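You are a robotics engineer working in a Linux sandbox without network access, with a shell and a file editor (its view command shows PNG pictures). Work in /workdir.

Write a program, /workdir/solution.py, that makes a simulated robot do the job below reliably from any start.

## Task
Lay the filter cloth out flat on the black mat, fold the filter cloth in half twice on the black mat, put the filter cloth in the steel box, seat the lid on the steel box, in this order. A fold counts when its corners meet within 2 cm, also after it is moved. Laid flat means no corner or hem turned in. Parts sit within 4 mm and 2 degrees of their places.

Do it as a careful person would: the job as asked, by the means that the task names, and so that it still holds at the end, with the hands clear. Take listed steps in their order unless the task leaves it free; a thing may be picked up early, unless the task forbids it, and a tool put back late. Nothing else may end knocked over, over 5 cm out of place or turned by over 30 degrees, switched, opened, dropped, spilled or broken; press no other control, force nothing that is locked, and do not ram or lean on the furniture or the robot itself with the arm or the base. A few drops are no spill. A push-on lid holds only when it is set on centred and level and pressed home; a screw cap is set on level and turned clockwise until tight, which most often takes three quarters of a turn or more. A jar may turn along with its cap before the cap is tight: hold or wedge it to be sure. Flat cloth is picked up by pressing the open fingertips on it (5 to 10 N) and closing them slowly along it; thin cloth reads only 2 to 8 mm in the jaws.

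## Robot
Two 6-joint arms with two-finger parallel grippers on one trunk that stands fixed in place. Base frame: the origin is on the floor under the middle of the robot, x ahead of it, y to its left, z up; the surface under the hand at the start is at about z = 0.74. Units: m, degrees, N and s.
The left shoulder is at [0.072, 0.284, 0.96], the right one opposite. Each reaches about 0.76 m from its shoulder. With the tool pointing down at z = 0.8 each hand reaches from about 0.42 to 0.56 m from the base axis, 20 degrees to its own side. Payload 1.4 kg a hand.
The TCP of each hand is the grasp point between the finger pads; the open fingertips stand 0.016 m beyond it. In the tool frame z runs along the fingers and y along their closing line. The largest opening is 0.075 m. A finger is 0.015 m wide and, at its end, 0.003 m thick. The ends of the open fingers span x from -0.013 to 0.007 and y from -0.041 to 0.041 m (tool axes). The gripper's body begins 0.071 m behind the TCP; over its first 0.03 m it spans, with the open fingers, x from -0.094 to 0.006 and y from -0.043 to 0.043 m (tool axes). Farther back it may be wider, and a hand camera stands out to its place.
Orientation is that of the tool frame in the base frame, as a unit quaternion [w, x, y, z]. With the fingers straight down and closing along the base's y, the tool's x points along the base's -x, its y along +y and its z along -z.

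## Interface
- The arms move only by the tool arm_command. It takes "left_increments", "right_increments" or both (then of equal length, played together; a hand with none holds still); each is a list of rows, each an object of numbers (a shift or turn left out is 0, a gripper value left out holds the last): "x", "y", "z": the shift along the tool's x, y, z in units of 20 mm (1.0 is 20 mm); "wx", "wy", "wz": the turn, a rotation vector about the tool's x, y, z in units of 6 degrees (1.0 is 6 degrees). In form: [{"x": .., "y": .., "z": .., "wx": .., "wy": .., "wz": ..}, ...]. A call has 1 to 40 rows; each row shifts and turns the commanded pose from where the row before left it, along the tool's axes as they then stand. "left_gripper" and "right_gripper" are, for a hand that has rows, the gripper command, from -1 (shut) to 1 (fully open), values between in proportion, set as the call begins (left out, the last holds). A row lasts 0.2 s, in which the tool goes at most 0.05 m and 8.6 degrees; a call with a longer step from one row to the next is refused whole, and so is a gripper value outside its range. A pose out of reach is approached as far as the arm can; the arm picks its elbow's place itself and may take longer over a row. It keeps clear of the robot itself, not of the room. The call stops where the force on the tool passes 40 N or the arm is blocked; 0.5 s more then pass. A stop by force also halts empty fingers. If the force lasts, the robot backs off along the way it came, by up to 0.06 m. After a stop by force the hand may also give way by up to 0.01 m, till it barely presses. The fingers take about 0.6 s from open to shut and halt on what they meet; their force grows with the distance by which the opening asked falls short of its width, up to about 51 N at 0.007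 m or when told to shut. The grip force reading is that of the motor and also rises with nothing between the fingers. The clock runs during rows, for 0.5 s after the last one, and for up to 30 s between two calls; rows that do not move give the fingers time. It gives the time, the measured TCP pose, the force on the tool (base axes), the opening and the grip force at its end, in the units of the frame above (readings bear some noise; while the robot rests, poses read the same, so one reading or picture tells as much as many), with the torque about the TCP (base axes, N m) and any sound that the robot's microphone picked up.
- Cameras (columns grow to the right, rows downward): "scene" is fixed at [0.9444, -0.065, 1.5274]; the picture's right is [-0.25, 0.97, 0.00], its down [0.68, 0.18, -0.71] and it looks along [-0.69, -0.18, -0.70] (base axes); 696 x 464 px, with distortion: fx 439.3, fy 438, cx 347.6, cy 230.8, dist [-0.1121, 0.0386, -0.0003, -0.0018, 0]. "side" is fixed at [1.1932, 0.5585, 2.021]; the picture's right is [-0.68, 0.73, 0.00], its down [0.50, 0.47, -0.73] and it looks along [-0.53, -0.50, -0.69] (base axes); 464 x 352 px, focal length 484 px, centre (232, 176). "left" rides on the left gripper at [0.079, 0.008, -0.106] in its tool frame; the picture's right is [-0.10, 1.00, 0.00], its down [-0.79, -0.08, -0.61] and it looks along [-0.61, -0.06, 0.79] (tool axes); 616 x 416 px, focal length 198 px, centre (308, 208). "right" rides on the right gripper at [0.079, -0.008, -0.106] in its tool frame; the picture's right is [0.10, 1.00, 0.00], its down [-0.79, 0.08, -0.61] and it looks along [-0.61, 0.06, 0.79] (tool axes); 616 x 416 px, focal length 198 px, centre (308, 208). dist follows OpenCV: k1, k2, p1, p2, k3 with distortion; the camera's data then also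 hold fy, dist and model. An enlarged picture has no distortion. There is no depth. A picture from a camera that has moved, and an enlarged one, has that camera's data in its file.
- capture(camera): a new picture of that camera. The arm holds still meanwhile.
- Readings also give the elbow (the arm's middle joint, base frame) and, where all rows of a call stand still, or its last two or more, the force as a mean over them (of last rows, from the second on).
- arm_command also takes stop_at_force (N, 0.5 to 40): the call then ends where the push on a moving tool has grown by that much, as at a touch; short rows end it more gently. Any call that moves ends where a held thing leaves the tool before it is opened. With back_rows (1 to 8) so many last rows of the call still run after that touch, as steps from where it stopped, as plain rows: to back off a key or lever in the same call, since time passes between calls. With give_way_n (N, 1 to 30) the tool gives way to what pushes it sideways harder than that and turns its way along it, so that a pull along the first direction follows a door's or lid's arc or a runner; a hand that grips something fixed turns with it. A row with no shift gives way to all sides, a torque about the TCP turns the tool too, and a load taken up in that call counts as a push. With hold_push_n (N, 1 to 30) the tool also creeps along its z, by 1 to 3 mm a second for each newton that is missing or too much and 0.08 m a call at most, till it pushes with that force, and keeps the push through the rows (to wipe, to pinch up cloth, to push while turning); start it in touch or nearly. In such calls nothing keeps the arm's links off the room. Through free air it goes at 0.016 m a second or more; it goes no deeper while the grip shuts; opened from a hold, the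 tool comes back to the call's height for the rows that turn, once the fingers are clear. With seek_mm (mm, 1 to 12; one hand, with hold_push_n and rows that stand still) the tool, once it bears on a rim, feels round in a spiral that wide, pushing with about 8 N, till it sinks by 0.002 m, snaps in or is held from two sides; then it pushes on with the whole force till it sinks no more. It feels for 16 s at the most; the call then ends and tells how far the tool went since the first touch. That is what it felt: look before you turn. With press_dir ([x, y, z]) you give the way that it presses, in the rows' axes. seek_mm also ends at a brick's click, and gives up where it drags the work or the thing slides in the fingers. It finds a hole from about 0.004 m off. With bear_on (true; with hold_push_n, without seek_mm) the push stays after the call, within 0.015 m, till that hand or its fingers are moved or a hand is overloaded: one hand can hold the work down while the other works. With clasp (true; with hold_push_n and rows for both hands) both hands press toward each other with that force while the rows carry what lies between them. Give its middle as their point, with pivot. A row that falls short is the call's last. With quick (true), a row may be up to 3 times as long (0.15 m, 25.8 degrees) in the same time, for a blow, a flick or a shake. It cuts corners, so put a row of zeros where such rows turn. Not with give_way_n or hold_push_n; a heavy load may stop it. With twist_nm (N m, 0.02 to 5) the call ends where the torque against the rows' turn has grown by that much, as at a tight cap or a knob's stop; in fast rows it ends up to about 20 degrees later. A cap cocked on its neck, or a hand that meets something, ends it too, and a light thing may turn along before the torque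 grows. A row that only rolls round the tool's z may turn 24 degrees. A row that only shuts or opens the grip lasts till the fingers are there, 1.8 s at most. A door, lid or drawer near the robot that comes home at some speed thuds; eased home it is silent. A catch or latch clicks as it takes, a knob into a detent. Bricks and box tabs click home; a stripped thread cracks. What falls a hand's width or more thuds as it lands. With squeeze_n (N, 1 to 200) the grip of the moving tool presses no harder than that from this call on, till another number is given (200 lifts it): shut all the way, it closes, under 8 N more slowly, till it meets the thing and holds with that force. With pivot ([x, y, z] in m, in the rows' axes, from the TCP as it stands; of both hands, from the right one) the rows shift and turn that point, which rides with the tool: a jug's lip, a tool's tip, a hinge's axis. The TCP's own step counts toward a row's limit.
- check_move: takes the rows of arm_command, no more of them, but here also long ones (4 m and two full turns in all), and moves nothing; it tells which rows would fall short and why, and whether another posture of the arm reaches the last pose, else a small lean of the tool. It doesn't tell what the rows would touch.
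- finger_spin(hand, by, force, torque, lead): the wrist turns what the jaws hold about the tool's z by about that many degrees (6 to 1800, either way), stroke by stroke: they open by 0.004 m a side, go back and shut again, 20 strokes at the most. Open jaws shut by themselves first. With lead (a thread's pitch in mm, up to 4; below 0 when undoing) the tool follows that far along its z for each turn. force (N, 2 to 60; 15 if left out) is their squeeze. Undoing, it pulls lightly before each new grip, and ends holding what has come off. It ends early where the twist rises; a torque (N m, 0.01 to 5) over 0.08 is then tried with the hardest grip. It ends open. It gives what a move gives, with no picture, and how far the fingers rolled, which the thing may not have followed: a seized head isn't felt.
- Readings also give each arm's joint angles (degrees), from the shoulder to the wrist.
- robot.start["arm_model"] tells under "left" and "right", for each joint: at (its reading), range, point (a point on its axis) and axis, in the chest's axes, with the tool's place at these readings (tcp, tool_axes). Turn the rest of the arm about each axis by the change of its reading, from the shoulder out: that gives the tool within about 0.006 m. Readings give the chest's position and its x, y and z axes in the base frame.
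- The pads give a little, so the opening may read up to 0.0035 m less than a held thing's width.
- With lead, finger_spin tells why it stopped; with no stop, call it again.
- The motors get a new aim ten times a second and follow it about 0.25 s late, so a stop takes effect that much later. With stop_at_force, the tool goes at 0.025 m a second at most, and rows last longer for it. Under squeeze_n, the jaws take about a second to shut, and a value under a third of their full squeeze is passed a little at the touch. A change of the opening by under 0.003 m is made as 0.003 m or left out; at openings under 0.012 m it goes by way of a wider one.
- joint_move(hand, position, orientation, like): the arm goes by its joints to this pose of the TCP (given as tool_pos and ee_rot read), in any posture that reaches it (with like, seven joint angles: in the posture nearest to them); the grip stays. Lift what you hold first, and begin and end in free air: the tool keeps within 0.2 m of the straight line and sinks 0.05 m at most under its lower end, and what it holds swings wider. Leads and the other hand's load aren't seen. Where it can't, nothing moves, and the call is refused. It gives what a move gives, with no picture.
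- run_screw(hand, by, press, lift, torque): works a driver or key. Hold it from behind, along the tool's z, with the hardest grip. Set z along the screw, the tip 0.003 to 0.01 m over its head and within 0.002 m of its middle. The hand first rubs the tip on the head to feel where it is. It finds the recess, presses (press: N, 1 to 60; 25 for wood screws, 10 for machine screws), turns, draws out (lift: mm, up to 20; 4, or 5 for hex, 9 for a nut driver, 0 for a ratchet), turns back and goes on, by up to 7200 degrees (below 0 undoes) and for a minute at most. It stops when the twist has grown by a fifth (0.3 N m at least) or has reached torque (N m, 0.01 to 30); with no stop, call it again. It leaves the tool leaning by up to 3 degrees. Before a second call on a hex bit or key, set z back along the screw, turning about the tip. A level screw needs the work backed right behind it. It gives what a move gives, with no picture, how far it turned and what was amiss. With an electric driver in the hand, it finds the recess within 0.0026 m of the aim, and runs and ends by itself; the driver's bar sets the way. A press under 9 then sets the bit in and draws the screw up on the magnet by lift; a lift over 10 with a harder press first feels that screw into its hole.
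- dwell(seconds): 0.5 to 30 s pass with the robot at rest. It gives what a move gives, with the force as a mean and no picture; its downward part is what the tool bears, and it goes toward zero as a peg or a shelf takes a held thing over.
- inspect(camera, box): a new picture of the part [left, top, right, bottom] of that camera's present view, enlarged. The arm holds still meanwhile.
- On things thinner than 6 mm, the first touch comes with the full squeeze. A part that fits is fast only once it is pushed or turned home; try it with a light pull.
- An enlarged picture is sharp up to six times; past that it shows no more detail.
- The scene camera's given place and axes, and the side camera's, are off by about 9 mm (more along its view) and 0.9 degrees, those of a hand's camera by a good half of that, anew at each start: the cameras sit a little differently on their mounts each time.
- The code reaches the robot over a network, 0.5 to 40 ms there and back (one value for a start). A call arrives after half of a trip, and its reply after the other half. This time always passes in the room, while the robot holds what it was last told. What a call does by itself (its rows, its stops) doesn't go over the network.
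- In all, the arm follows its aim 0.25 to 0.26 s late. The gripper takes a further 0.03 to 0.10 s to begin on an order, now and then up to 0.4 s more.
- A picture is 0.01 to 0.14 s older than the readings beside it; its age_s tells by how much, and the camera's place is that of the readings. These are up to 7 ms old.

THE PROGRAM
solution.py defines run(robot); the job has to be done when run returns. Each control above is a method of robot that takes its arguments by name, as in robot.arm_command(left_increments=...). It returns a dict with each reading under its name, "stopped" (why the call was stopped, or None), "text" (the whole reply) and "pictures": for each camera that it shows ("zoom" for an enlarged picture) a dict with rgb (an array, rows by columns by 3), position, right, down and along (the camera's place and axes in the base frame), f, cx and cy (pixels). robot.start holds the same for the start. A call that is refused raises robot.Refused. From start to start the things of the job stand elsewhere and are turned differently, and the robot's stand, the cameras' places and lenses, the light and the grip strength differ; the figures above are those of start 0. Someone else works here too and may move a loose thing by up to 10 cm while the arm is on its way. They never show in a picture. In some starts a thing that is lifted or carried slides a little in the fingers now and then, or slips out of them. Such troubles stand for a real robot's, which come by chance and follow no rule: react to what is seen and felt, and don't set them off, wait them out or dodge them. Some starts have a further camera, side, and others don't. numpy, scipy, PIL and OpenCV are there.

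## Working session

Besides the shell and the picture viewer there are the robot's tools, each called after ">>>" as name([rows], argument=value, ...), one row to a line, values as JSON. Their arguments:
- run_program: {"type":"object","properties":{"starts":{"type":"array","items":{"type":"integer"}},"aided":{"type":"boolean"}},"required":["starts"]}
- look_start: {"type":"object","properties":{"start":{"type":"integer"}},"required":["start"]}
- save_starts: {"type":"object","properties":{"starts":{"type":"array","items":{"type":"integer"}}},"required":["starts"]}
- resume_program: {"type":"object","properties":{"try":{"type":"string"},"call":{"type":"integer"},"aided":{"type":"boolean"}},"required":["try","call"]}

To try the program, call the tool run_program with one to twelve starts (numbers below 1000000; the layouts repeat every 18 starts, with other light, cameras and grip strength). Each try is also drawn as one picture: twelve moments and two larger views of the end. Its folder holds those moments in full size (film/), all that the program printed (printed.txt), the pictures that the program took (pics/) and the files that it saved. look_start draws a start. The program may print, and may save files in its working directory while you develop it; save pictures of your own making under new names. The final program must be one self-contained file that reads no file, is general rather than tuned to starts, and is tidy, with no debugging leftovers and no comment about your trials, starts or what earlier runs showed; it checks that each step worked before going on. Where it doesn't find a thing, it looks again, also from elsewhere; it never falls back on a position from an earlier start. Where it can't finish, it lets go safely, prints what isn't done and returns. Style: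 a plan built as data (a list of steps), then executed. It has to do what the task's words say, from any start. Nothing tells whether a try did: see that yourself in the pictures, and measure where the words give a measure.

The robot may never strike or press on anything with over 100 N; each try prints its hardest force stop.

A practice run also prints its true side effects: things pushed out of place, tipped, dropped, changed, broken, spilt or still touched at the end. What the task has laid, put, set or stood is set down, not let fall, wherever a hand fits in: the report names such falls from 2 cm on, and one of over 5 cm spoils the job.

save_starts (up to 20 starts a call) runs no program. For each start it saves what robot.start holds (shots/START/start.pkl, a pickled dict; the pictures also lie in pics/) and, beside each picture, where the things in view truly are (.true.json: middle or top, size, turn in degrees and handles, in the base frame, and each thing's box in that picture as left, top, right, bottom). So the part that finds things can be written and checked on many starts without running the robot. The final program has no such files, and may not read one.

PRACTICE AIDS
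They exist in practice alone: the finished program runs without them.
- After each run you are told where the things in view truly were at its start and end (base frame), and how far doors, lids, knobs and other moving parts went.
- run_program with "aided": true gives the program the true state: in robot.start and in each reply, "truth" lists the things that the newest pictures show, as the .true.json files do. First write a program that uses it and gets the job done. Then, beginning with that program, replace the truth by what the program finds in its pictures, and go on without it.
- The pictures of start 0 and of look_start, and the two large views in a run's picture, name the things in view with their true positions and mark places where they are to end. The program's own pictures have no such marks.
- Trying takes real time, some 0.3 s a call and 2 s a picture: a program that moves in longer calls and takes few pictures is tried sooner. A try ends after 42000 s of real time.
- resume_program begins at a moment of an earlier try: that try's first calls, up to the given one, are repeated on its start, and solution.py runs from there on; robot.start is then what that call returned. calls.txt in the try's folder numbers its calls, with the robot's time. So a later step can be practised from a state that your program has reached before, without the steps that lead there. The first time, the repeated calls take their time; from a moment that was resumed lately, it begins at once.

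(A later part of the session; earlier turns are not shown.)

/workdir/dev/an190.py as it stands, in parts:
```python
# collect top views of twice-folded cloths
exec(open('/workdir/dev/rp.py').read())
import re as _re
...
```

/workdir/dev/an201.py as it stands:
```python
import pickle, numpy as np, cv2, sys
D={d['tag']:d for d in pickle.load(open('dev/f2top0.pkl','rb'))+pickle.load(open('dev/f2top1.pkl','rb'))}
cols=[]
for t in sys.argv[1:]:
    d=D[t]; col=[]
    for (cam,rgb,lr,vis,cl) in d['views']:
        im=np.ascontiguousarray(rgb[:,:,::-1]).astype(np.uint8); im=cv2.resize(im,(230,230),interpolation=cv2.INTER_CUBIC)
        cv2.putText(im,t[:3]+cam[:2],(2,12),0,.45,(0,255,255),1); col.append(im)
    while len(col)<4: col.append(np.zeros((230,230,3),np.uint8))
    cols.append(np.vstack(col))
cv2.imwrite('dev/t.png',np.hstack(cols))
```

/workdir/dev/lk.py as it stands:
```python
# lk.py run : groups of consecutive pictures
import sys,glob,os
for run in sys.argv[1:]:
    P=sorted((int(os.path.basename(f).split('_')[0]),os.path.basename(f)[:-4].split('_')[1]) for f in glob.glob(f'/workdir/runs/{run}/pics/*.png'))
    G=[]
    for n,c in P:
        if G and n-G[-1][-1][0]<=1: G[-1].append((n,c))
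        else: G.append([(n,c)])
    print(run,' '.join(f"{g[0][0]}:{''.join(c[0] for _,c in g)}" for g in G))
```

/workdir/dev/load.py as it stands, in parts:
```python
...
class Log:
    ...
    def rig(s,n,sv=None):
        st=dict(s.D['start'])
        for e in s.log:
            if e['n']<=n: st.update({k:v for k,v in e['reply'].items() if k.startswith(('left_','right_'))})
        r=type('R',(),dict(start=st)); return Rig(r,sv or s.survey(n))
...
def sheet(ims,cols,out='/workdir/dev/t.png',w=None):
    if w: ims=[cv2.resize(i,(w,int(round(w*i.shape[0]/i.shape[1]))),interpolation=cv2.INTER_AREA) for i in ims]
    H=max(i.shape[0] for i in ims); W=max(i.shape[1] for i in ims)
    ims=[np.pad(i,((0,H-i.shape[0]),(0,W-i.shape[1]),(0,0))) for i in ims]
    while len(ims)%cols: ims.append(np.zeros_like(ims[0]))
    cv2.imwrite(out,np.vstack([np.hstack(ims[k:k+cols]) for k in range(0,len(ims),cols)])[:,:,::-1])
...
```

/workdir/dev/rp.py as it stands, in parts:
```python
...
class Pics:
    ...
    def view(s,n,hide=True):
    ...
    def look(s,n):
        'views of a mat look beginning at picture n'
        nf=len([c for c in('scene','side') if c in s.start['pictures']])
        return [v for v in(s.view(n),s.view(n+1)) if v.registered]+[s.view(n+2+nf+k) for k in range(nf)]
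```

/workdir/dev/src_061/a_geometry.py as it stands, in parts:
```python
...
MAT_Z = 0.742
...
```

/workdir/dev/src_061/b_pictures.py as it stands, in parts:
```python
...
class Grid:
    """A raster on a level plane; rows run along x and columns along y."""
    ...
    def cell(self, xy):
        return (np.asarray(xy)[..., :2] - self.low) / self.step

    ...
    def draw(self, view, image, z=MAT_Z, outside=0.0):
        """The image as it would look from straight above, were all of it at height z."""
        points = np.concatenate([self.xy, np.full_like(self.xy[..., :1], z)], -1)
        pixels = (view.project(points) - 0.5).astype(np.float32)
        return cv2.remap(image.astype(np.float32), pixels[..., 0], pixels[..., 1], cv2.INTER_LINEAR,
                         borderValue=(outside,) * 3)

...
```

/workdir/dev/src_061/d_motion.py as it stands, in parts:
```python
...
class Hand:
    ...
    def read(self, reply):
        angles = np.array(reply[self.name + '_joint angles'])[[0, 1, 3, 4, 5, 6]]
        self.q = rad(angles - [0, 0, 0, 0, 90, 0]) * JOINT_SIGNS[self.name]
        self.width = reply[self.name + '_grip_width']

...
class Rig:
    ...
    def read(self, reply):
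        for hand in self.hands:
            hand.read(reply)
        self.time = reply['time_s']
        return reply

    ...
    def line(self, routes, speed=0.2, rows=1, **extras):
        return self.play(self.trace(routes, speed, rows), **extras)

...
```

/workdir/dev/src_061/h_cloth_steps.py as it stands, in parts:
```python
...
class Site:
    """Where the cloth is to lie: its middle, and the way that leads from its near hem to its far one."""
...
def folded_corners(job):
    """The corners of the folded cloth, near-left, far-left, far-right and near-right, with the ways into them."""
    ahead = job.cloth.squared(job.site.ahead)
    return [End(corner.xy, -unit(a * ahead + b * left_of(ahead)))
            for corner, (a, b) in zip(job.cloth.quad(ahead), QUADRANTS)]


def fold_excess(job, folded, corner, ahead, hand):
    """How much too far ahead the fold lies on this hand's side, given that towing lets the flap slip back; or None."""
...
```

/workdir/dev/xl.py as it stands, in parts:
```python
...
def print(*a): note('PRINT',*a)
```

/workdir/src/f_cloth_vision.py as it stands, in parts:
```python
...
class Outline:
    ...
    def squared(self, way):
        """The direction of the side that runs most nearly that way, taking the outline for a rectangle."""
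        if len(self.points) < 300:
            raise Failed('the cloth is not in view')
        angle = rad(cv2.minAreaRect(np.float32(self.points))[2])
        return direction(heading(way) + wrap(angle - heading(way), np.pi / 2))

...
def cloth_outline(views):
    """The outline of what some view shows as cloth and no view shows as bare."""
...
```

```bash
cd /workdir; python3 dev/an201.py 258:342 258:855 250:512 251:515 248:557 249:348 255:374 259:340; python3 dev/lk.py 061_start258; python3 - <<'E'
import pickle,numpy as np
D=pickle.load(open('/workdir/dev/f2top0.pkl','rb'))+pickle.load(open('/workdir/dev/f2top1.pkl','rb'))
np.set_printoptions(precision=2,suppress=True,linewidth=200)
for d in sorted(D,key=lambda d:d['tag'])[-26:]:
    print(d['tag'],np.round(np.array(d['sides'])*1e3),' '.join(f"{v[0][:2]}{s}" for v,s in zip(d['views'],d['slopes'])))
E
```

```text
061_start258 0:lrss 2:lr 6:lr 9:lr 13:lr 16:zzlzrz 24:lrzzzz 32:zzlzr 50:lrzzzz 58:zzlzr 78:lrzzzz 86:l 102:lrzzzz 109:lr 129:lrzzzzzzzzzzzzzzzzzzzz 153:l 166:lrzzzzzzzzzzzzzzzzzzzz 189:l 206:lrzzzzzzzzzzzzzzzzzzzz 230:r 234:r 238:r 245:l 250:l 254:l 258:l 262:l 272:l 277:l 281:l 285:l 289:l 308:lrzzzz 316:l 318:lr 327:l 332:zz 336:zz 342:lrzzzz 350:l 365:l 378:lrzzzz 385:l 398:lrzzzz 406:lr 427:lrzzzz 435:l 437:lr 453:lrzzzz 460:l 462:lr 478:lrzzzz 485:l 487:lr 506:lrzzzzz 514:zzzzzzzzzzzzzzz 530:l 541:lrzzzzzzzzzzzzzzzzz 561:zzz 565:l 576:lrzzzz 583:l 586:lr 604:lrzzzzz 612:zzzzzzzzzzzzzzz 628:l 639:lrzzzzzzzzzzzzzzzzzzzz 663:l 674:lrzzzzzzzzzzzzzzzzzzzz 697:l 699:lr 718:lrzzzzzzzzzzzzzzzzzzzz 741:r 753:lrzzzzzzzzzzzzzzzzzzzz 776:r 780:r 784:r 791:l 795:l 799:l 803:l 823:lrzzzz 830:l 832:lr 841:l 845:zz 849:zz 855:lrzzzz 862:r 877:lrzz 882:zzlzr 894:zzlz 900:zzlz 924:lrzz 929:rz 932:rzzzlz
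232:201 [163. 174.] le[ 0.67 -0.67] ri[0.6  0.64] sc[-0.38  0.93]
233:570 [157. 157.] le[ 0.49 -0.49] ri[0.62 0.73] sc[-0.41  1.09] si[-0.18 -1.04]
235:283 [157. 168.] le[ 0.53 -0.58] ri[0.49 0.58] sc[-0.33 -0.61] si[-0.1   0.88]
236:247 [159. 168.] le[ 0.64 -0.68] ri[0.63 0.63] sc[-0.19 -0.77] si[-0.41  0.88]
237:228 [161. 166.] le[ 0.6  -0.69] ri[0.58 0.59] sc[-0.49 -0.97] si[-0.02 -0.92]
238:198 [170. 173.] le[ 0.59 -0.65] ri[0.58 0.62] sc[-0.17 -0.59] si[-0.08  0.94]
239:253 [162. 169.] le[ 0.52 -0.64] ri[0.59 0.64] sc[-0.46  0.91] si[-0.36 -0.54]
240:301 [166. 167.] le[ 0.49 -0.46] ri[0.59 0.71] sc[-0.02 -0.65] si[-0.02 -1.36]
241:317 [162. 169.] le[ 0.53 -0.47] ri[0.6  0.74] sc[-0.29  1.13] si[ 0.15 -0.94]
242:359 [160. 172.] le[ 0.56 -0.53] ri[0.61 0.78] sc[-0.41  0.78] si[-0.35 -0.45]
243:351 [167. 169.] le[ 0.54 -0.54] ri[0.65 0.77] sc[-0.16 -0.86] si[-0.25 -0.97]
244:189 [156. 160.] le[ 0.48 -0.48] ri[0.6  0.72] sc[-0.39  0.93] si[ 0.28 -0.89]
245:275 [170. 174.] le[ 0.57 -0.61] ri[0.53 0.58] sc[ 0.12 -0.66] si[ 0.18 -1.08]
246:199 [158. 165.] le[ 0.56 -0.65] ri[0.61 0.57] sc[-0.28  0.77] si[ 0.39 -0.57]
247:402 [159. 160.] le[ 0.56 -0.59] ri[0.55 0.66] sc[-0.01 -0.7 ] si[-0.18  0.82]
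248:557 [162. 163.] le[ 0.56 -0.61] ri[0.54 0.57] sc[-0.18 -0.98] si[-0.33  1.1 ]
249:348 [159. 166.] le[ 0.58 -0.58] ri[0.55 0.65] sc[0.56 1.3 ] si[-0.25 -1.13]
250:512 [163. 170.] le[ 0.67 -0.67] ri[0.61 0.62] sc[-0.14  0.9 ] si[-0.12 -1.18]
251:515 [160. 161.] le[ 0.51 -0.51] ri[0.6  0.78] sc[-0.29 -0.6 ] si[-0.28  1.45]
253:253 [166. 168.] le[ 0.55 -0.54] ri[0.5  0.59] sc[-0.12  0.81] si[-0.3 -0.6]
255:374 [155. 170.] le[ 0.63 -0.67] ri[0.58 0.61] sc[-0.14 -0.72] si[-0.45  0.76]
256:303 [167. 167.] le[ 0.63 -0.66] ri[0.62 0.66] sc[-0.44 -0.59] si[-0.37  0.75]
257:419 [156. 174.] le[ 0.54 -0.64] ri[0.62 0.61] sc[-0.13 -0.66] si[-0.35  0.69]
258:342 [160. 177.] le[ 0.48 -0.52] ri[0.6  0.65] sc[ 0.47 -1.34] si[ 0.39 -1.13]
258:855 [162. 173.] le[ 0.49 -0.51] ri[0.6  0.64] sc[ 0.47 -1.34] si[ 0.39 -1.13]
259:340 [161. 170.] le[ 0.53 -0.5 ] ri[0.58 0.67] sc[-0.31 -0.61] si[-0.3   0.58]
```

View /workdir/dev/t.png

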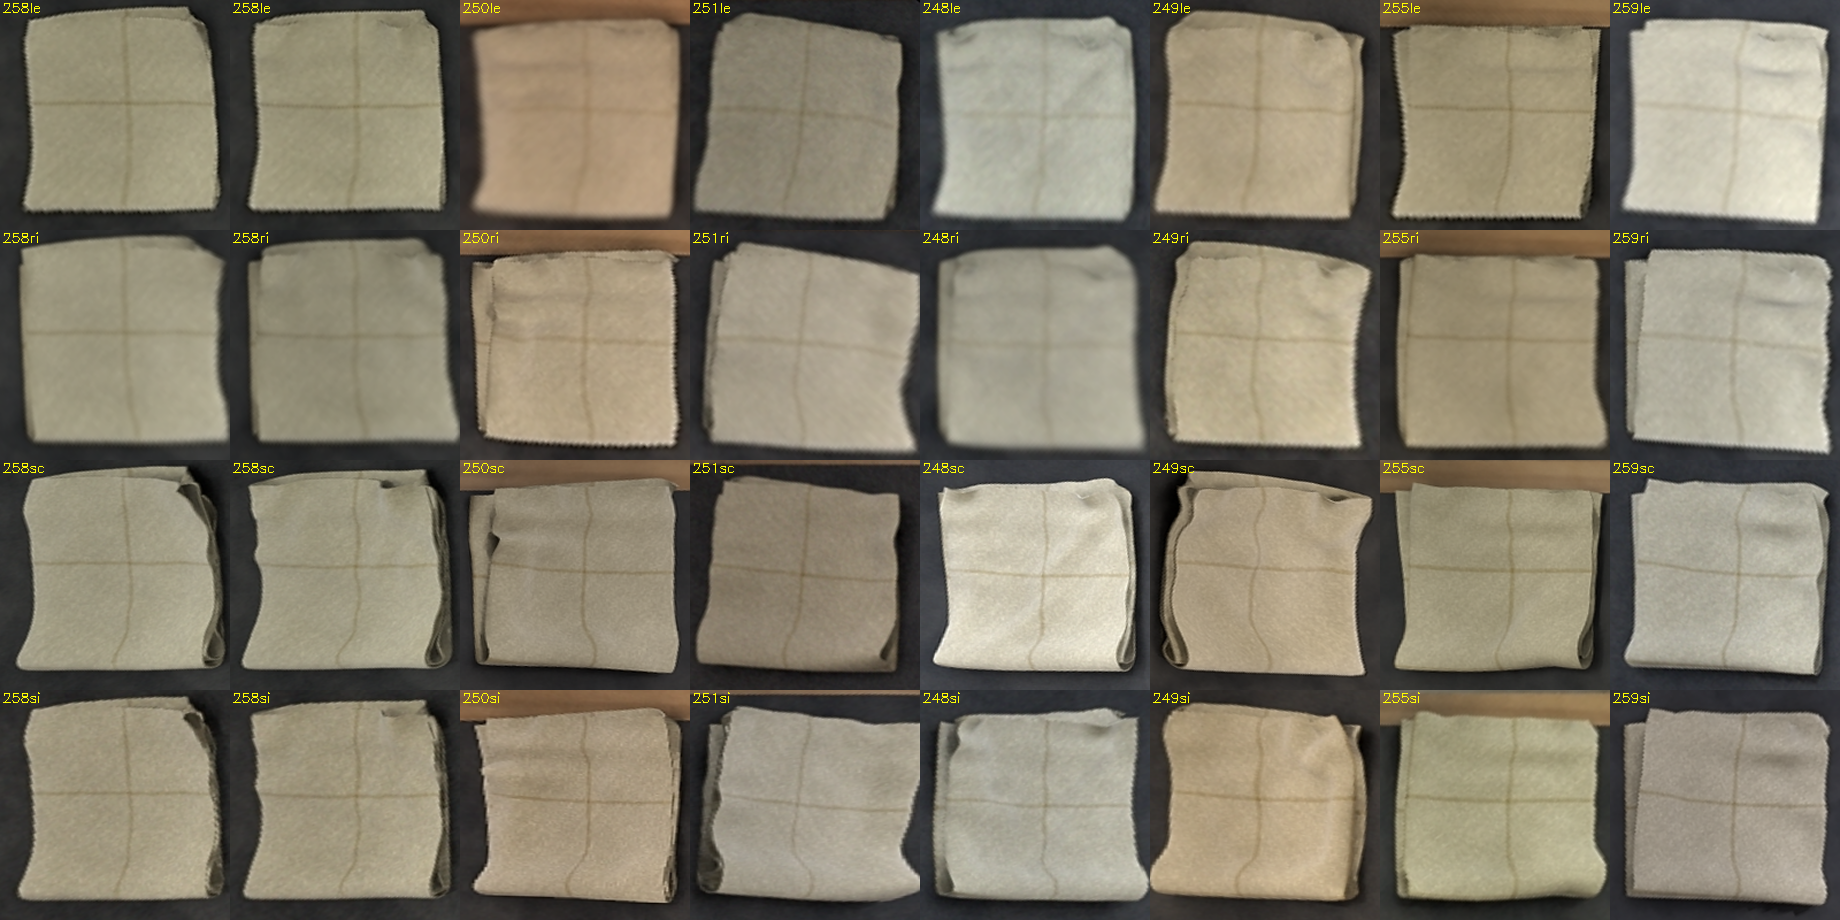

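```bash
cd /workdir; cat > dev/an203.py <<'E'
exec(open('/workdir/dev/rp.py').read())
P=Pics('061_start258'); ims=[]
for n0,ns in ((308,(332,336)),(823,(845,849))):
    V=P.look(n0); o=cloth_outline(V)
    job=type('J',(),{})(); job.cloth=o; job.site=Site((0,0),0.0); job.hem_side=1
    ahead=o.squared(job.site.ahead); nl,fl,fr,nr=folded_corners(job)
    print('corners',nl.xy,fl.xy,fr.xy,nr.xy,ahead)
    for n in ns:
        W=[P.view(n,False),P.view(n+1,False)]
        for w in W: w.hidden=np.zeros(w.rgb.shape[:2],bool)
        f=cloth_outline(W)
        print(n,[fold_excess(job,f,nl.xy,ahead,h) for h in P.rig.hands])
        g=Grid(nl.xy+[-.05,-.23],nl.xy+[.25,.07],.0007)
        for w in W:
            im=np.ascontiguousarray(g.draw(w,w.rgb,MAT_Z+.001).astype(np.uint8))
            cv2.polylines(im,[np.int32(np.round(g.cell(o.points)[:,::-1]))],True,(255,0,0),1)
            if len(f.points): cv2.polylines(im,[np.int32(np.round(g.cell(f.points)[:,::-1]))],True,(0,255,0),1)
            cv2.putText(im,f'{n} {w.camera}',(3,14),0,.5,(255,255,0),1); ims.append(im)
sheet(ims,4)
E
python3 dev/an203.py; sed -n '325,342p;840,856p' runs/061_start258/calls.txt; grep -n "def hidden" -A22 src/d_motion.py
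```

```text
corners [-0.122  0.068] [0.202 0.081] [ 0.207 -0.078] [-0.121 -0.088] [1.   0.03]
332 [np.float64(0.014938527539060047), np.float64(0.01571900157272242)]
336 [np.float64(0.0009462052443895055), np.float64(0.0026439480369196324)]
corners [-0.126  0.067] [0.21  0.084] [ 0.205 -0.081] [-0.122 -0.079] [1.    0.003]
845 [np.float64(0.009800075419853345), np.float64(0.008936814879420715)]
849 [np.float64(-3.5517048887448444e-05), np.float64(0.0017565362971902806)]
325 375.4 s arm_command
326 376.7 s arm_command
327 376.7 s capture
328 378.5 s arm_command
329 379.6 s arm_command
330 380.9 s arm_command
331 381.9 s arm_command
332 384.0 s arm_command
333 385.2 s arm_command
334 391.4 s arm_command
335 396.6 s arm_command
336 397.7 s arm_command
337 399.4 s arm_command
338 403.4 s arm_command
339 403.4 s capture
340 403.5 s capture
341 403.6 s inspect
342 403.6 s inspect
840 1020.0 s capture
841 1020.1 s inspect
842 1023.5 s arm_command
843 1023.5 s inspect
844 1023.5 s inspect
845 1023.5 s capture
846 1023.7 s inspect
847 1025.1 s arm_command
848 1026.0 s arm_command
849 1027.0 s arm_command
850 1028.0 s arm_command
851 1029.5 s arm_command
852 1030.5 s arm_command
853 1031.8 s arm_command
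854 1032.7 s arm_command
855 1033.6 s arm_command
856 1034.5 s arm_command
192:    def hidden(self, view):
193-        """Where the robot may stand between the camera and the table."""
194-        mask = np.uint8(~view.clear_of_gripper())
195-        shift, swing = self.survey.stand()
196-        plate = np.array([[x, y, z] for x in np.linspace(*PLATE[:, 0], 3) for y in np.linspace(*PLATE[:, 1], 9)
197-                          for z in PLATE[:, 2]]) @ swing.T + shift
198-        plate = plate[(plate - view.place) @ view.axes[:, 2] > 0.05]
199-        if len(plate):
200-            cv2.fillConvexPoly(mask, cv2.convexHull(np.int32(view.project(plate))), 1)
201-        for hand in self.hands:
202-            for ball in hand.balls()[:0 if hand.name == view.camera else None]:
203-                depth = (ball[:3] - view.place) @ view.axes[:, 2]
204-                if depth > 0.1:
205-                    radius = (ball[3] + 0.022) * view.focal[0] * norm(ball[:3] - view.place) / depth ** 2
206-                    cv2.circle(mask, tuple(int(n) for n in view.project(ball[:3])), int(radius), 1, -1)
207-        return mask > 0
208-
209-    def read(self, reply):
210-        for hand in self.hands:
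211-            hand.read(reply)
212-        self.time = reply['time_s']
213-        return reply
214-
```

View /workdir/dev/t.png

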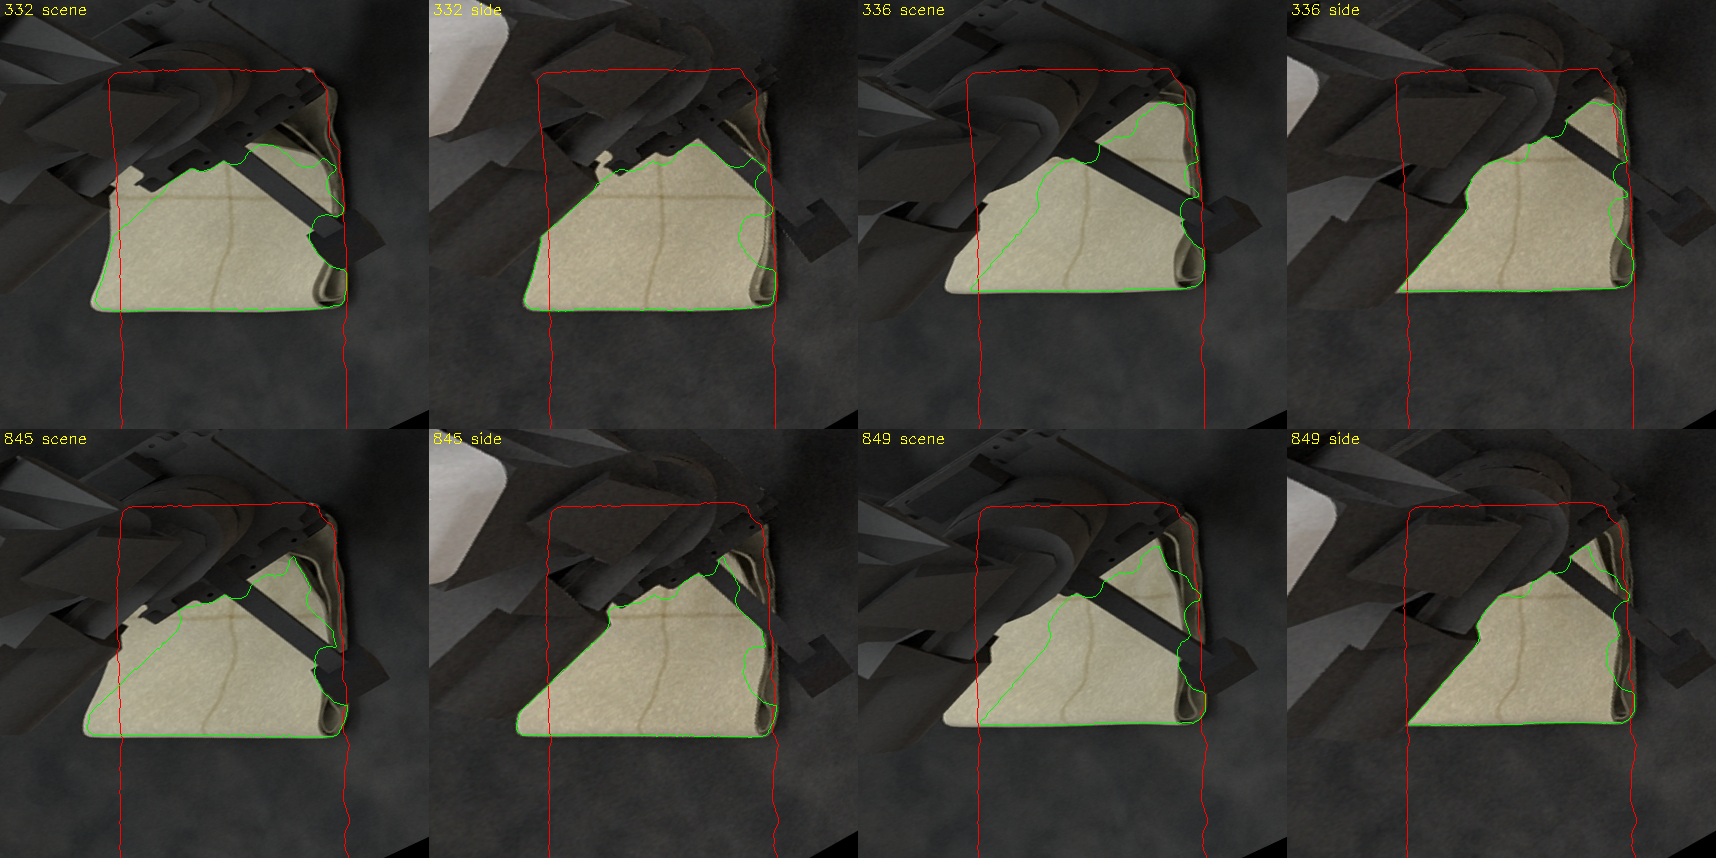

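```bash
cd /workdir; cat > dev/an204.py <<'E'
exec(open('/workdir/dev/rp.py').read())
P=Pics('061_start258'); ims=[]
for n0,n1 in ((308,342),(823,855)):
    V=P.look(n0); o=cloth_outline(V)
    job=type('J',(),{})(); job.cloth=o; job.site=Site((0,0),0.0); job.hem_side=1
    nl,fl,fr,nr=folded_corners(job)
    W=P.look(n1); f=cloth_outline(W)
    g=Grid(nl.xy+[-.05,-.21],nl.xy+[.21,.05],.0006)
    for w in W:
        im=np.ascontiguousarray(g.draw(w,w.rgb,MAT_Z+.001).astype(np.uint8))
        cv2.polylines(im,[np.int32(np.round(g.cell(o.points)[:,::-1]))],True,(255,0,0),1)
        cv2.polylines(im,[np.int32(np.round(g.cell(f.points)[:,::-1]))],True,(0,255,0),1)
        cv2.putText(im,f'{n1} {w.camera}',(3,14),0,.5,(255,255,0),1); ims.append(im)
sheet(ims,4)
E
python3 dev/an204.py; grep -n "def let_go" -A22 src/g_cloth_hands.py
```

```text
322:def let_go(rig, hands, opening=0.018):
323-    """Open the fingers a little and draw them back off the cloth."""
324-    rig.grip(dict.fromkeys(hands, opening), rows=2)
325-    routes = {}
326-    for hand in hands:
327-        tip, axes = hand.pose()
328-        routes[hand] = [hand.reach(tip - back * axes[:, 2] + up * UP, axes, hand.q)
329-                        for back, up in ((0.024, 0.006), (0.04, 0.03))]
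330-    rig.line(routes, speed=0.12)
331-
332-
333-def pinch_anywhere(rig, outline):
334-    """Pinch the cloth up where it is deepest and a hand gets at it; that hand, or None."""
335-    depth = cv2.distanceTransform(np.uint8(outline.mask), cv2.DIST_L2, 3)[::12, ::12]
336-    cells = np.argwhere(depth > 8)
337-    for xy in TABLE_GRID.place(12 * cells[np.argsort(-depth[tuple(cells.T)])])[:80]:
338-        hand = min(rig.hands, key=lambda hand: norm(xy - hand.foot[:2]))
339-        low, high = (upright(hand, at(xy, height), hand.outward(xy)) for height in (0.002, 0.12))
340-        clear = all(thing.gaps(hand.fingers(low, 0.04)).min() > 0.006 for thing in rig.obstacles.values())
341-        if clear and not rig.obstacles['lid'].outside(xy) < 0 and norm(hand.pose(low)[0] - at(xy)) < 0.006:
342-            rig.travel({hand: high, rig.other(hand): park_pose(rig.other(hand))}, openings={hand: 0.04})
343-            rig.line({hand: [upright(hand, at(xy, 0.03))]}, speed=0.12)
344-            rig.line({hand: [low]}, speed=0.03, loads={hand: hand.bearing(-PRESS_FORCE * UP, low)})
```

View /workdir/dev/t.png

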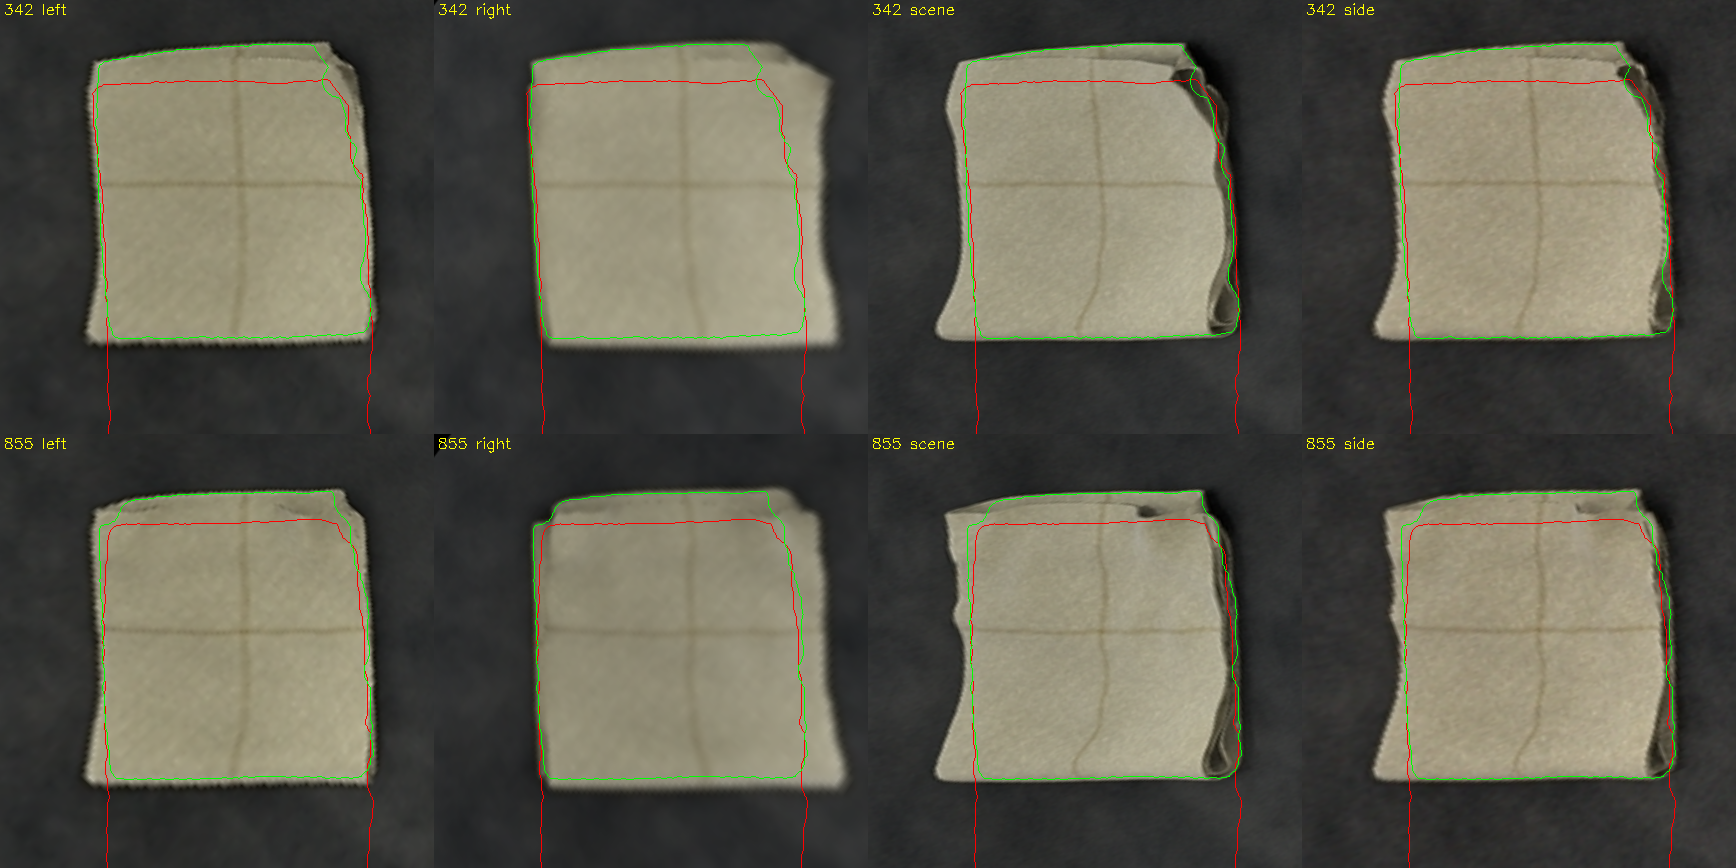

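```bash
cd /workdir; grep -n "def stage_flap" -A25 dev/*.py | head -60; for r in 048 049 050 051 052 053 054 055 056; do d=$(ls -d runs/${r}_* | head -1); echo $d $(ls -d runs/${r}_* | wc -l) $(ls $d); grep -i -m3 "flap" $d/notes.txt; done; grep -l "fold_excess\|FOLD_GAUGES" dev/an*.py
```

```text
dev/x37.py:1:def stage_flap(job,corner,ahead,excess=None,line=None,pulls=None,aside=None):
dev/x37.py-2-    F=np.array([ahead,job.hem_side*left_of(ahead)]).T; C=corners_now(); P=np.c_[(C[:,:2]-corner)@F,C[:,2]]
dev/x37.py-3-    tips=[np.r_[(h.tip[:2]-corner)@F,h.tip[2]-MAT_Z] for h in job.rig.hands[::job.hem_side]]
dev/x37.py-4-    if excess is None: job.rig.fixed_views([at(corner+.08*(ahead-job.hem_side*left_of(ahead)))],.15); return note('  snap end FLAP',P,'tips',*tips)
dev/x37.py-5-    note('  FLAP',P,'tips',*tips,'excess',np.array([.099 if e is None else e for e in excess[::job.hem_side]]),'line',None if line is None else np.array([(line-corner)@F[:,1]]),'pulls',pulls[::job.hem_side],np.array([aside]))
dev/x37.py-6-def stage_drawn(hand,lid):
dev/x37.py-7-    T=true_lid(); note('   DRAWN tip',hand.tip-[0,0,MAT_Z],'F',hand.force.round().tolist(),'lid',dq(T,lid),'q',np.degrees(hand.q).round().tolist())
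dev/x37.py-8-def stage_left(s,off):
dev/x37.py-9-    n=SPY[0].n; C=corners_now(); t=s.hand.tip-[0,0,MAT_Z]; k=np.argsort(norm(C-t,axis=1))[:s.layers]
dev/x37.py-10-    missed=bool((C[k][:,2]<.025).any()); note('   LEFT',f'pic{n} share {off:.2f} missed {missed} tool',(C[k]-t)@s.hand.pose()[1],'z',C[k][:,2])
dev/x37.py-11-def stage_tip(job,corner,missing):
dev/x37.py-12-    n=SPY[0].n; C=corners_now(); k=norm(C[:,:2]-corner.xy,axis=1).argmin(); d=(C[k,:2]-corner.xy)@corner.inward
dev/x37.py-13-    note('   TIP',n-3,4,corner.xy,corner.inward,'own',int(k),f'in {d*1e3:.1f} z {C[k,2]*1e3:.1f} blunt {corner.blunt*1e3:.1f}',np.array(missing))
dev/x37.py-14-    LAST['C']=C
dev/x37.py-15-LAST={}
dev/x37.py-16-def stage_limpness(job):
dev/x37.py-17-    C=LAST['C']; return .001 if (-C[:,0]+C[:,1]).argmax()%2 else -.001
dev/x37.py-18-def stage_drag():
dev/x37.py-19-    d=(.008,.014)[int(SPY[0].t*1000)%2]; note('   DRAG',d); return d
dev/x37.py-20-def stage_snap(tag,hand):
dev/x37.py-21-    snap(SPY[0].rig,tag.replace(' ','_'),hand.tip*[1,1,0]+[0,0,MAT_Z],.2)
dev/x37.py-22-def stage_stroke(s):
dev/x37.py-23-    SPY[0].rig.glance(s.hand); C=corners_now(); note('  snap prestroke',f'pic{SPY[0].n}',C,'at',s.xy,f'tilt {np.degrees(s.tilt):.0f}')
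dev/x37.py-24-def stage_tow(part,grip):
dev/x37.py-25-    if part: snap(SPY[0].rig,f'tow{part}',at(grip.hand.tip[:2]+.11*grip.hand.pose()[1][:2,0],.03),.16)
dev/x37.py-26-plain_boxed=boxed; SEEN=[0]
--
dev/x38.py:4:def stage_flap(job,corner,ahead,excess=None,line=None,pulls=None,aside=None):
dev/x38.py-5-    if excess is not None: note('  FLAP excess',np.array([.099 if e is None else e for e in excess[::job.hem_side]]),'pulls',pulls[::job.hem_side],np.array([aside]))
dev/x38.py-6-def stage_left(s,off): note('   LEFT',f'pic{SPY[0].n} share {off:.2f}')
dev/x38.py-7-def stage_tip(job,corner,missing): note('   TIP',SPY[0].n-3,corner.xy,corner.inward,f'blunt {corner.blunt*1e3:.1f}',np.array(missing))
dev/x38.py-8-def experiment(spy,rig,resumed):
dev/x38.py-9-    global TIME_LIMIT
dev/x38.py-10-    TIME_LIMIT=460; learn_arms(rig)
dev/x38.py-11-    note('LEFT UNDONE',[s.name for s in execute(Job(rig),PLAN)])
runs/048_start139 1 calls.txt film film.png log.pkl notes.txt pics printed.txt solution.py
runs/049_start139 1 calls.txt film film.png log.pkl notes.txt pics printed.txt solution.py
runs/050_start181 12 calls.txt film film.png log.pkl notes.txt pics printed.txt solution.py
runs/051_start139 1 calls.txt film film.png log.pkl notes.txt pics printed.txt solution.py
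runs/052_start139 1 calls.txt film film.png log.pkl notes.txt pics printed.txt solution.py
runs/053_start199 12 calls.txt film film.png log.pkl notes.txt pics printed.txt solution.py
runs/054_start211 12 calls.txt film film.png log.pkl notes.txt pics printed.txt solution.py
runs/055_start223 12 calls.txt film film.png log.pkl notes.txt pics printed.txt solution.py
[286 334s]   FLAP [[7, 1, 6], [0, -1, 1], [22, -2, 22], [13, -4, 28]] tips [19, -14, 15] [31, -126, 16] excess [5, 3] line [-59] pulls [9, 4] [0]
[290 338s]   FLAP [[7, 1, 6], [0, -1, 1], [15, -4, 24], [6, -5, 30]] tips [12, -14, 17] [27, -126, 17] excess [3, -1] line [-59] pulls [5, 0] [0]
[295 341s]   snap end FLAP [[7, 1, 6], [0, -1, 1], [10, -5, 24], [2, -5, 30]] tips [7, -15, 17] [25, -127, 14]
runs/056_start236 12 calls.txt film film.png log.pkl notes.txt pics printed.txt solution.py
[238 308s]   FLAP excess [1, -2] pulls [1, 0] [0]
dev/an189.py
dev/an203.py
```

```bash
cd /workdir; for r in 050 053 054 055 056; do echo $r $(grep -l FLAP runs/${r}_*/notes.txt | wc -l); done; grep -n -E "FLAP|####|CORN|corners|== area" runs/055_start223/notes.txt | tail -22 | cut -c1-220;  grep -n -E "FLAP|####|CORN|corners|== area" runs/056_start245/notes.txt | tail -12 | cut -c1-220; cat dev/an189.py | head -30; diff <(grep -A12 "^def fold_excess" dev/src_055/h_cloth_steps.py) <(grep -A12 "^def fold_excess" src/h_cloth_steps.py); grep -E "^(FOLD_GAUGES|TOWING_ALL)" runs/05[3-6]_start{199,211,223,236}/solution.py 2>/dev/null
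```

```text
050 0
053 0
054 0
055 11
056 12
24:[69 91s] == area 0.0511 open 0.520 top 0.759 [[186, -146, 2], [-126, -138, 9], [-140, 181, 8], [-134, -133, 1]] D [12, 312, 314, 319, 320, 462]
25:[69 91s] #### spread the cloth out 3
39:[108 141s] == area 0.0993 open 0.940 top 0.763 [[192, -131, 1], [154, 193, 1], [-139, 176, 4], [-126, -138, 1]] D [294, 314, 318, 326, 434, 451]
41:[108 141s] #### spread the cloth out 4
50:[134 177s] == area 0.1057 open 1.000 top 0.751 [[-137, -140, 3], [-123, 170, 7], [191, 176, 3], [179, -141, 8]] D [310, 314, 316, 317, 434, 455]
58:[146 177s] #### lay its corners flat 1
64:[165 204s] == area 0.1058 open 1.000 top 0.750 [[-137, -140, 3], [-125, 168, 7], [190, 177, 3], [179, -141, 8]] D [308, 315, 316, 318, 433, 455]
71:[177 204s] #### lay its corners flat 2
77:[196 231s] == area 0.1061 open 1.000 top 0.750 [[-137, -140, 3], [-133, 177, 6], [190, 177, 3], [179, -141, 8]] D [316, 317, 318, 323, 446, 455]
86:[208 231s] #### fold the cloth in half 1
105:[246 286s]    hanging tips z [165, 159] span 0.296 w [23, 23] corners(fwd,left,z) [[-14, 164, 20], [16, 165, 22], [-16, -147, 18], [6, -151, 3]] D [27, 30, 311, 314, 316, 317]
106:[248 291s]    laid tips z [13, 9] span 0.299 w [23, 23] corners(fwd,left,z) [[-140, 168, 7], [-137, 172, 1], [-152, -153, 7], [-141, -146, 17]] D [8, 16, 314, 318, 321, 325]
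113:[265 309s] == area 0.0511 open 0.500 top 0.758 [[-141, -49, 7], [-144, -49, 1], [181, -56, 7], [173, -45, 16]] D [7, 16, 314, 317, 322, 325]
117:[265 309s] #### fold the cloth in half again 1
125:[286 334s]   FLAP [[7, 1, 6], [0, -1, 1], [22, -2, 22], [13, -4, 28]] tips [19, -14, 15] [31, -126, 16] excess [5, 3] line [-59] pulls [9, 4] [0]
126:[290 338s]   FLAP [[7, 1, 6], [0, -1, 1], [15, -4, 24], [6, -5, 30]] tips [12, -14, 17] [27, -126, 17] excess [3, -1] line [-59] pulls [5, 0] [0]
127:[295 341s]   snap end FLAP [[7, 1, 6], [0, -1, 1], [10, -5, 24], [2, -5, 30]] tips [7, -15, 17] [25, -127, 14]
128:[302 349s] == area 0.0253 open 0.260 top 0.763 [[-137, -51, 2], [-144, -49, 1], [-137, -55, 9], [-147, -53, 5]] D [6, 7, 8, 11, 11, 12]
133:[302 349s] #### put the cloth in the box 1
154:[321 388s] == area 0.0272 open 0.250 top 0.768 [[-47, -237, 5], [-44, -235, 3], [-58, -234, 11], [-44, -240, 7]] D [4, 5, 6, 13, 16, 16]
157:[323 388s] #### seat the lid on the box 1
171:[362 424s] == area 0.0000 open 0.250 top 0.768 [[-47, -237, 5], [-44, -236, 3], [-58, -234, 11], [-44, -240, 7]] D [4, 5, 6, 13, 16, 16]
60:[161 212s] #### lay its corners flat 1
66:[182 244s] == area 0.1050
77:[198 244s] #### fold the cloth in half 1
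98:[243 312s] == area 0.0515
104:[243 312s] #### fold the cloth in half again 1
110:[261 340s]   FLAP excess [10, 8] pulls [15, 12] [0]
111:[266 344s]   FLAP excess [0, 0] pulls [0, 0] [0]
112:[275 352s] == area 0.0274
117:[275 352s] #### put the cloth in the box 1
132:[294 390s] == area 0.0246
137:[294 390s] #### seat the lid on the box 1
154:[333 429s] == area 0.0000
exec(open('/workdir/dev/rp.py').read())
R=[(248,526,(547,552),1),(249,316,(336,341),-1),(250,481,(502,507),1),(251,485,(509,),-1),(253,221,(243,248),-1),(255,329,(365,369),1),(256,273,(295,298),1),(257,361,(409,414),1),(258,308,(332,336),1),(258,823,(845,849),1),(259,308,(330,335),1)]
ims=[]
for k,n,ms,hs in R:
    P=Pics(f'061_start{k}'); V=P.look(n); rig=P.rig
    job=type('J',(),dict(rig=rig,cloth=cloth_outline(V),site=Site((0,0),0.),hem_side=hs))
    ahead=job.cloth.squared(job.site.ahead); nl,fl,fr,nr=folded_corners(job)
    goals=[c.xy+FOLD_INSETS[side==hs]@[ahead,-side*left_of(ahead)] for c,side in((nl,1),(nr,-1))]
    S=plan_fold(rig,(fl,fr),goals); Q={s.hand:fold_route(s,t,g)[0][-1] for s,t,g in zip(S,S[::-1],goals)}
    corner=(nl if hs>0 else nr).xy; outward=hs*left_of(ahead); g=Grid(corner+.08*(ahead-outward)-.12,corner+.08*(ahead-outward)+.12,.001); row=[]
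    for m in ms:
        W=[P.view(m+i,False) for i in range(2)]
        for h,q in Q.items(): h.q=q
        for v in W: v.hidden=rig.hidden(v)
        o=cloth_outline(W); ex=[fold_excess(job,o,corner,ahead,h) for h in rig.hands]
        line=printed_line(W,corner+.04*ahead-.066*outward,ahead,(0,.08),.008,.016)
        print(k,m,'hem',hs,'len',round(np.ptp(job.cloth.points@ahead)*1e3),'wid',round(np.ptp(job.cloth.points@outward)*1e3),'excess',[None if e is None else round(e*1e3,1) for e in ex],'off',None if line is None else round(((line-corner)@outward+FLAP_LINE_INSET)*1e3,1),flush=True)
        for v in W:
            im=np.ascontiguousarray(g.draw(v,np.where(v.hidden[...,None],v.rgb//2+np.uint8([0,0,100]),v.rgb),MAT_Z+.003).astype(np.uint8))
            for oo,c in((job.cloth,(255,0,0)),(o,(0,255,0))):
                if len(oo.points): cv2.polylines(im,[np.int32(np.round(g.cell(oo.points)[:,::-1]))],True,c,1)
            cv2.putText(im,f'{k} {m} {v.camera}',(3,14),0,.5,(255,255,0),1); row.append(im[:240,:240])
    ims+=row+[0*row[0]]*(4-len(row))
sheet(ims,8)
2c2
<     """How much too far ahead the fold lies on this hand's side; None if that does not show."""
---
>     """How much too far ahead the fold lies on this hand's side, given that towing lets the flap slip back; or None."""
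3a4
>     short += TOWING_ALLOWANCE[job.hem_side]
13d13
<     for first in (True, False):
runs/055_start223/solution.py:FOLD_GAUGES = {True: (0.04, 0.0063), False: (0.115, 0.0073)}
runs/056_start236/solution.py:FOLD_GAUGES = {True: (0.04, 0.0063), False: (0.115, 0.0073)}
runs/056_start236/solution.py:TOWING_ALLOWANCE = {1: 0.0045, -1: 0.0065}
```

```bash
cd /workdir; cat > dev/an205.py <<'E'
import pickle, numpy as np, cv2
D=pickle.load(open('dev/f2top0.pkl','rb'))+pickle.load(open('dev/f2top1.pkl','rb'))
rows=[]
for d in sorted(D,key=lambda d:d['tag']):
    if d['tag'][:3] in('222','246','256','235','232'): continue
    R=[]
    for (cam,rgb,lr,vis,cl),sl in zip(d['views'],d['slopes']):
        e=[]
        for c in range(70,131,6):
            k=np.flatnonzero(cl[120:,c])
            if len(k) and vis[150:,c].all(): e.append(120+k.max()+7*sl[0])
        if len(e)==11: R.append((cam,sl[0],np.mean(e)))
    H=[r for r in R if r[0] in('left','right')]
    if len(H)<2: continue
    s0,e0=np.mean([r[1] for r in H]),np.mean([r[2] for r in H])
    for cam,s,e in R:
        if cam not in('left','right'): rows.append((s,s0,e-e0,cam=='scene',int(d['tag'][:3])))
A=np.array(rows); f=lambda s:s+np.sqrt(1+s*s)-1
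for name,g in(('loop',f),('linear',lambda s:s)):
    X=np.c_[g(A[:,0])-g(A[:,1]),np.ones(len(A))]; b=np.linalg.lstsq(X,A[:,2],rcond=None)[0]; print(name,b,np.std(A[:,2]-X@b),np.std(A[:,2]))
im=np.full((500,900,3),255,np.uint8)
for s,s0,e,sc,t in A:
    p=(int(450+s*650),int(120-(e+8*(f(s0)-f(.57)))*25)); cv2.circle(im,p,4,(0,0,255) if sc else (255,0,0),-1)
for e in range(-14,5,2): cv2.putText(im,str(e),(2,120-e*25),0,.4,(0,0,0)); cv2.line(im,(25,120-e*25),(900,120-e*25),(220,220,220))
for s in np.arange(-.6,.61,.2): cv2.putText(im,f'{s:.1f}',(int(440+s*650),495),0,.4,(0,0,0))
cv2.imwrite('dev/t.png',im)
E
python3 dev/an205.py
```

```text
loop [11.95059142 -0.23366872] 1.6864156124625023 3.303252579018947
linear [11.97469491 -1.6113039 ] 1.7276146697398576 3.303252579018947
```

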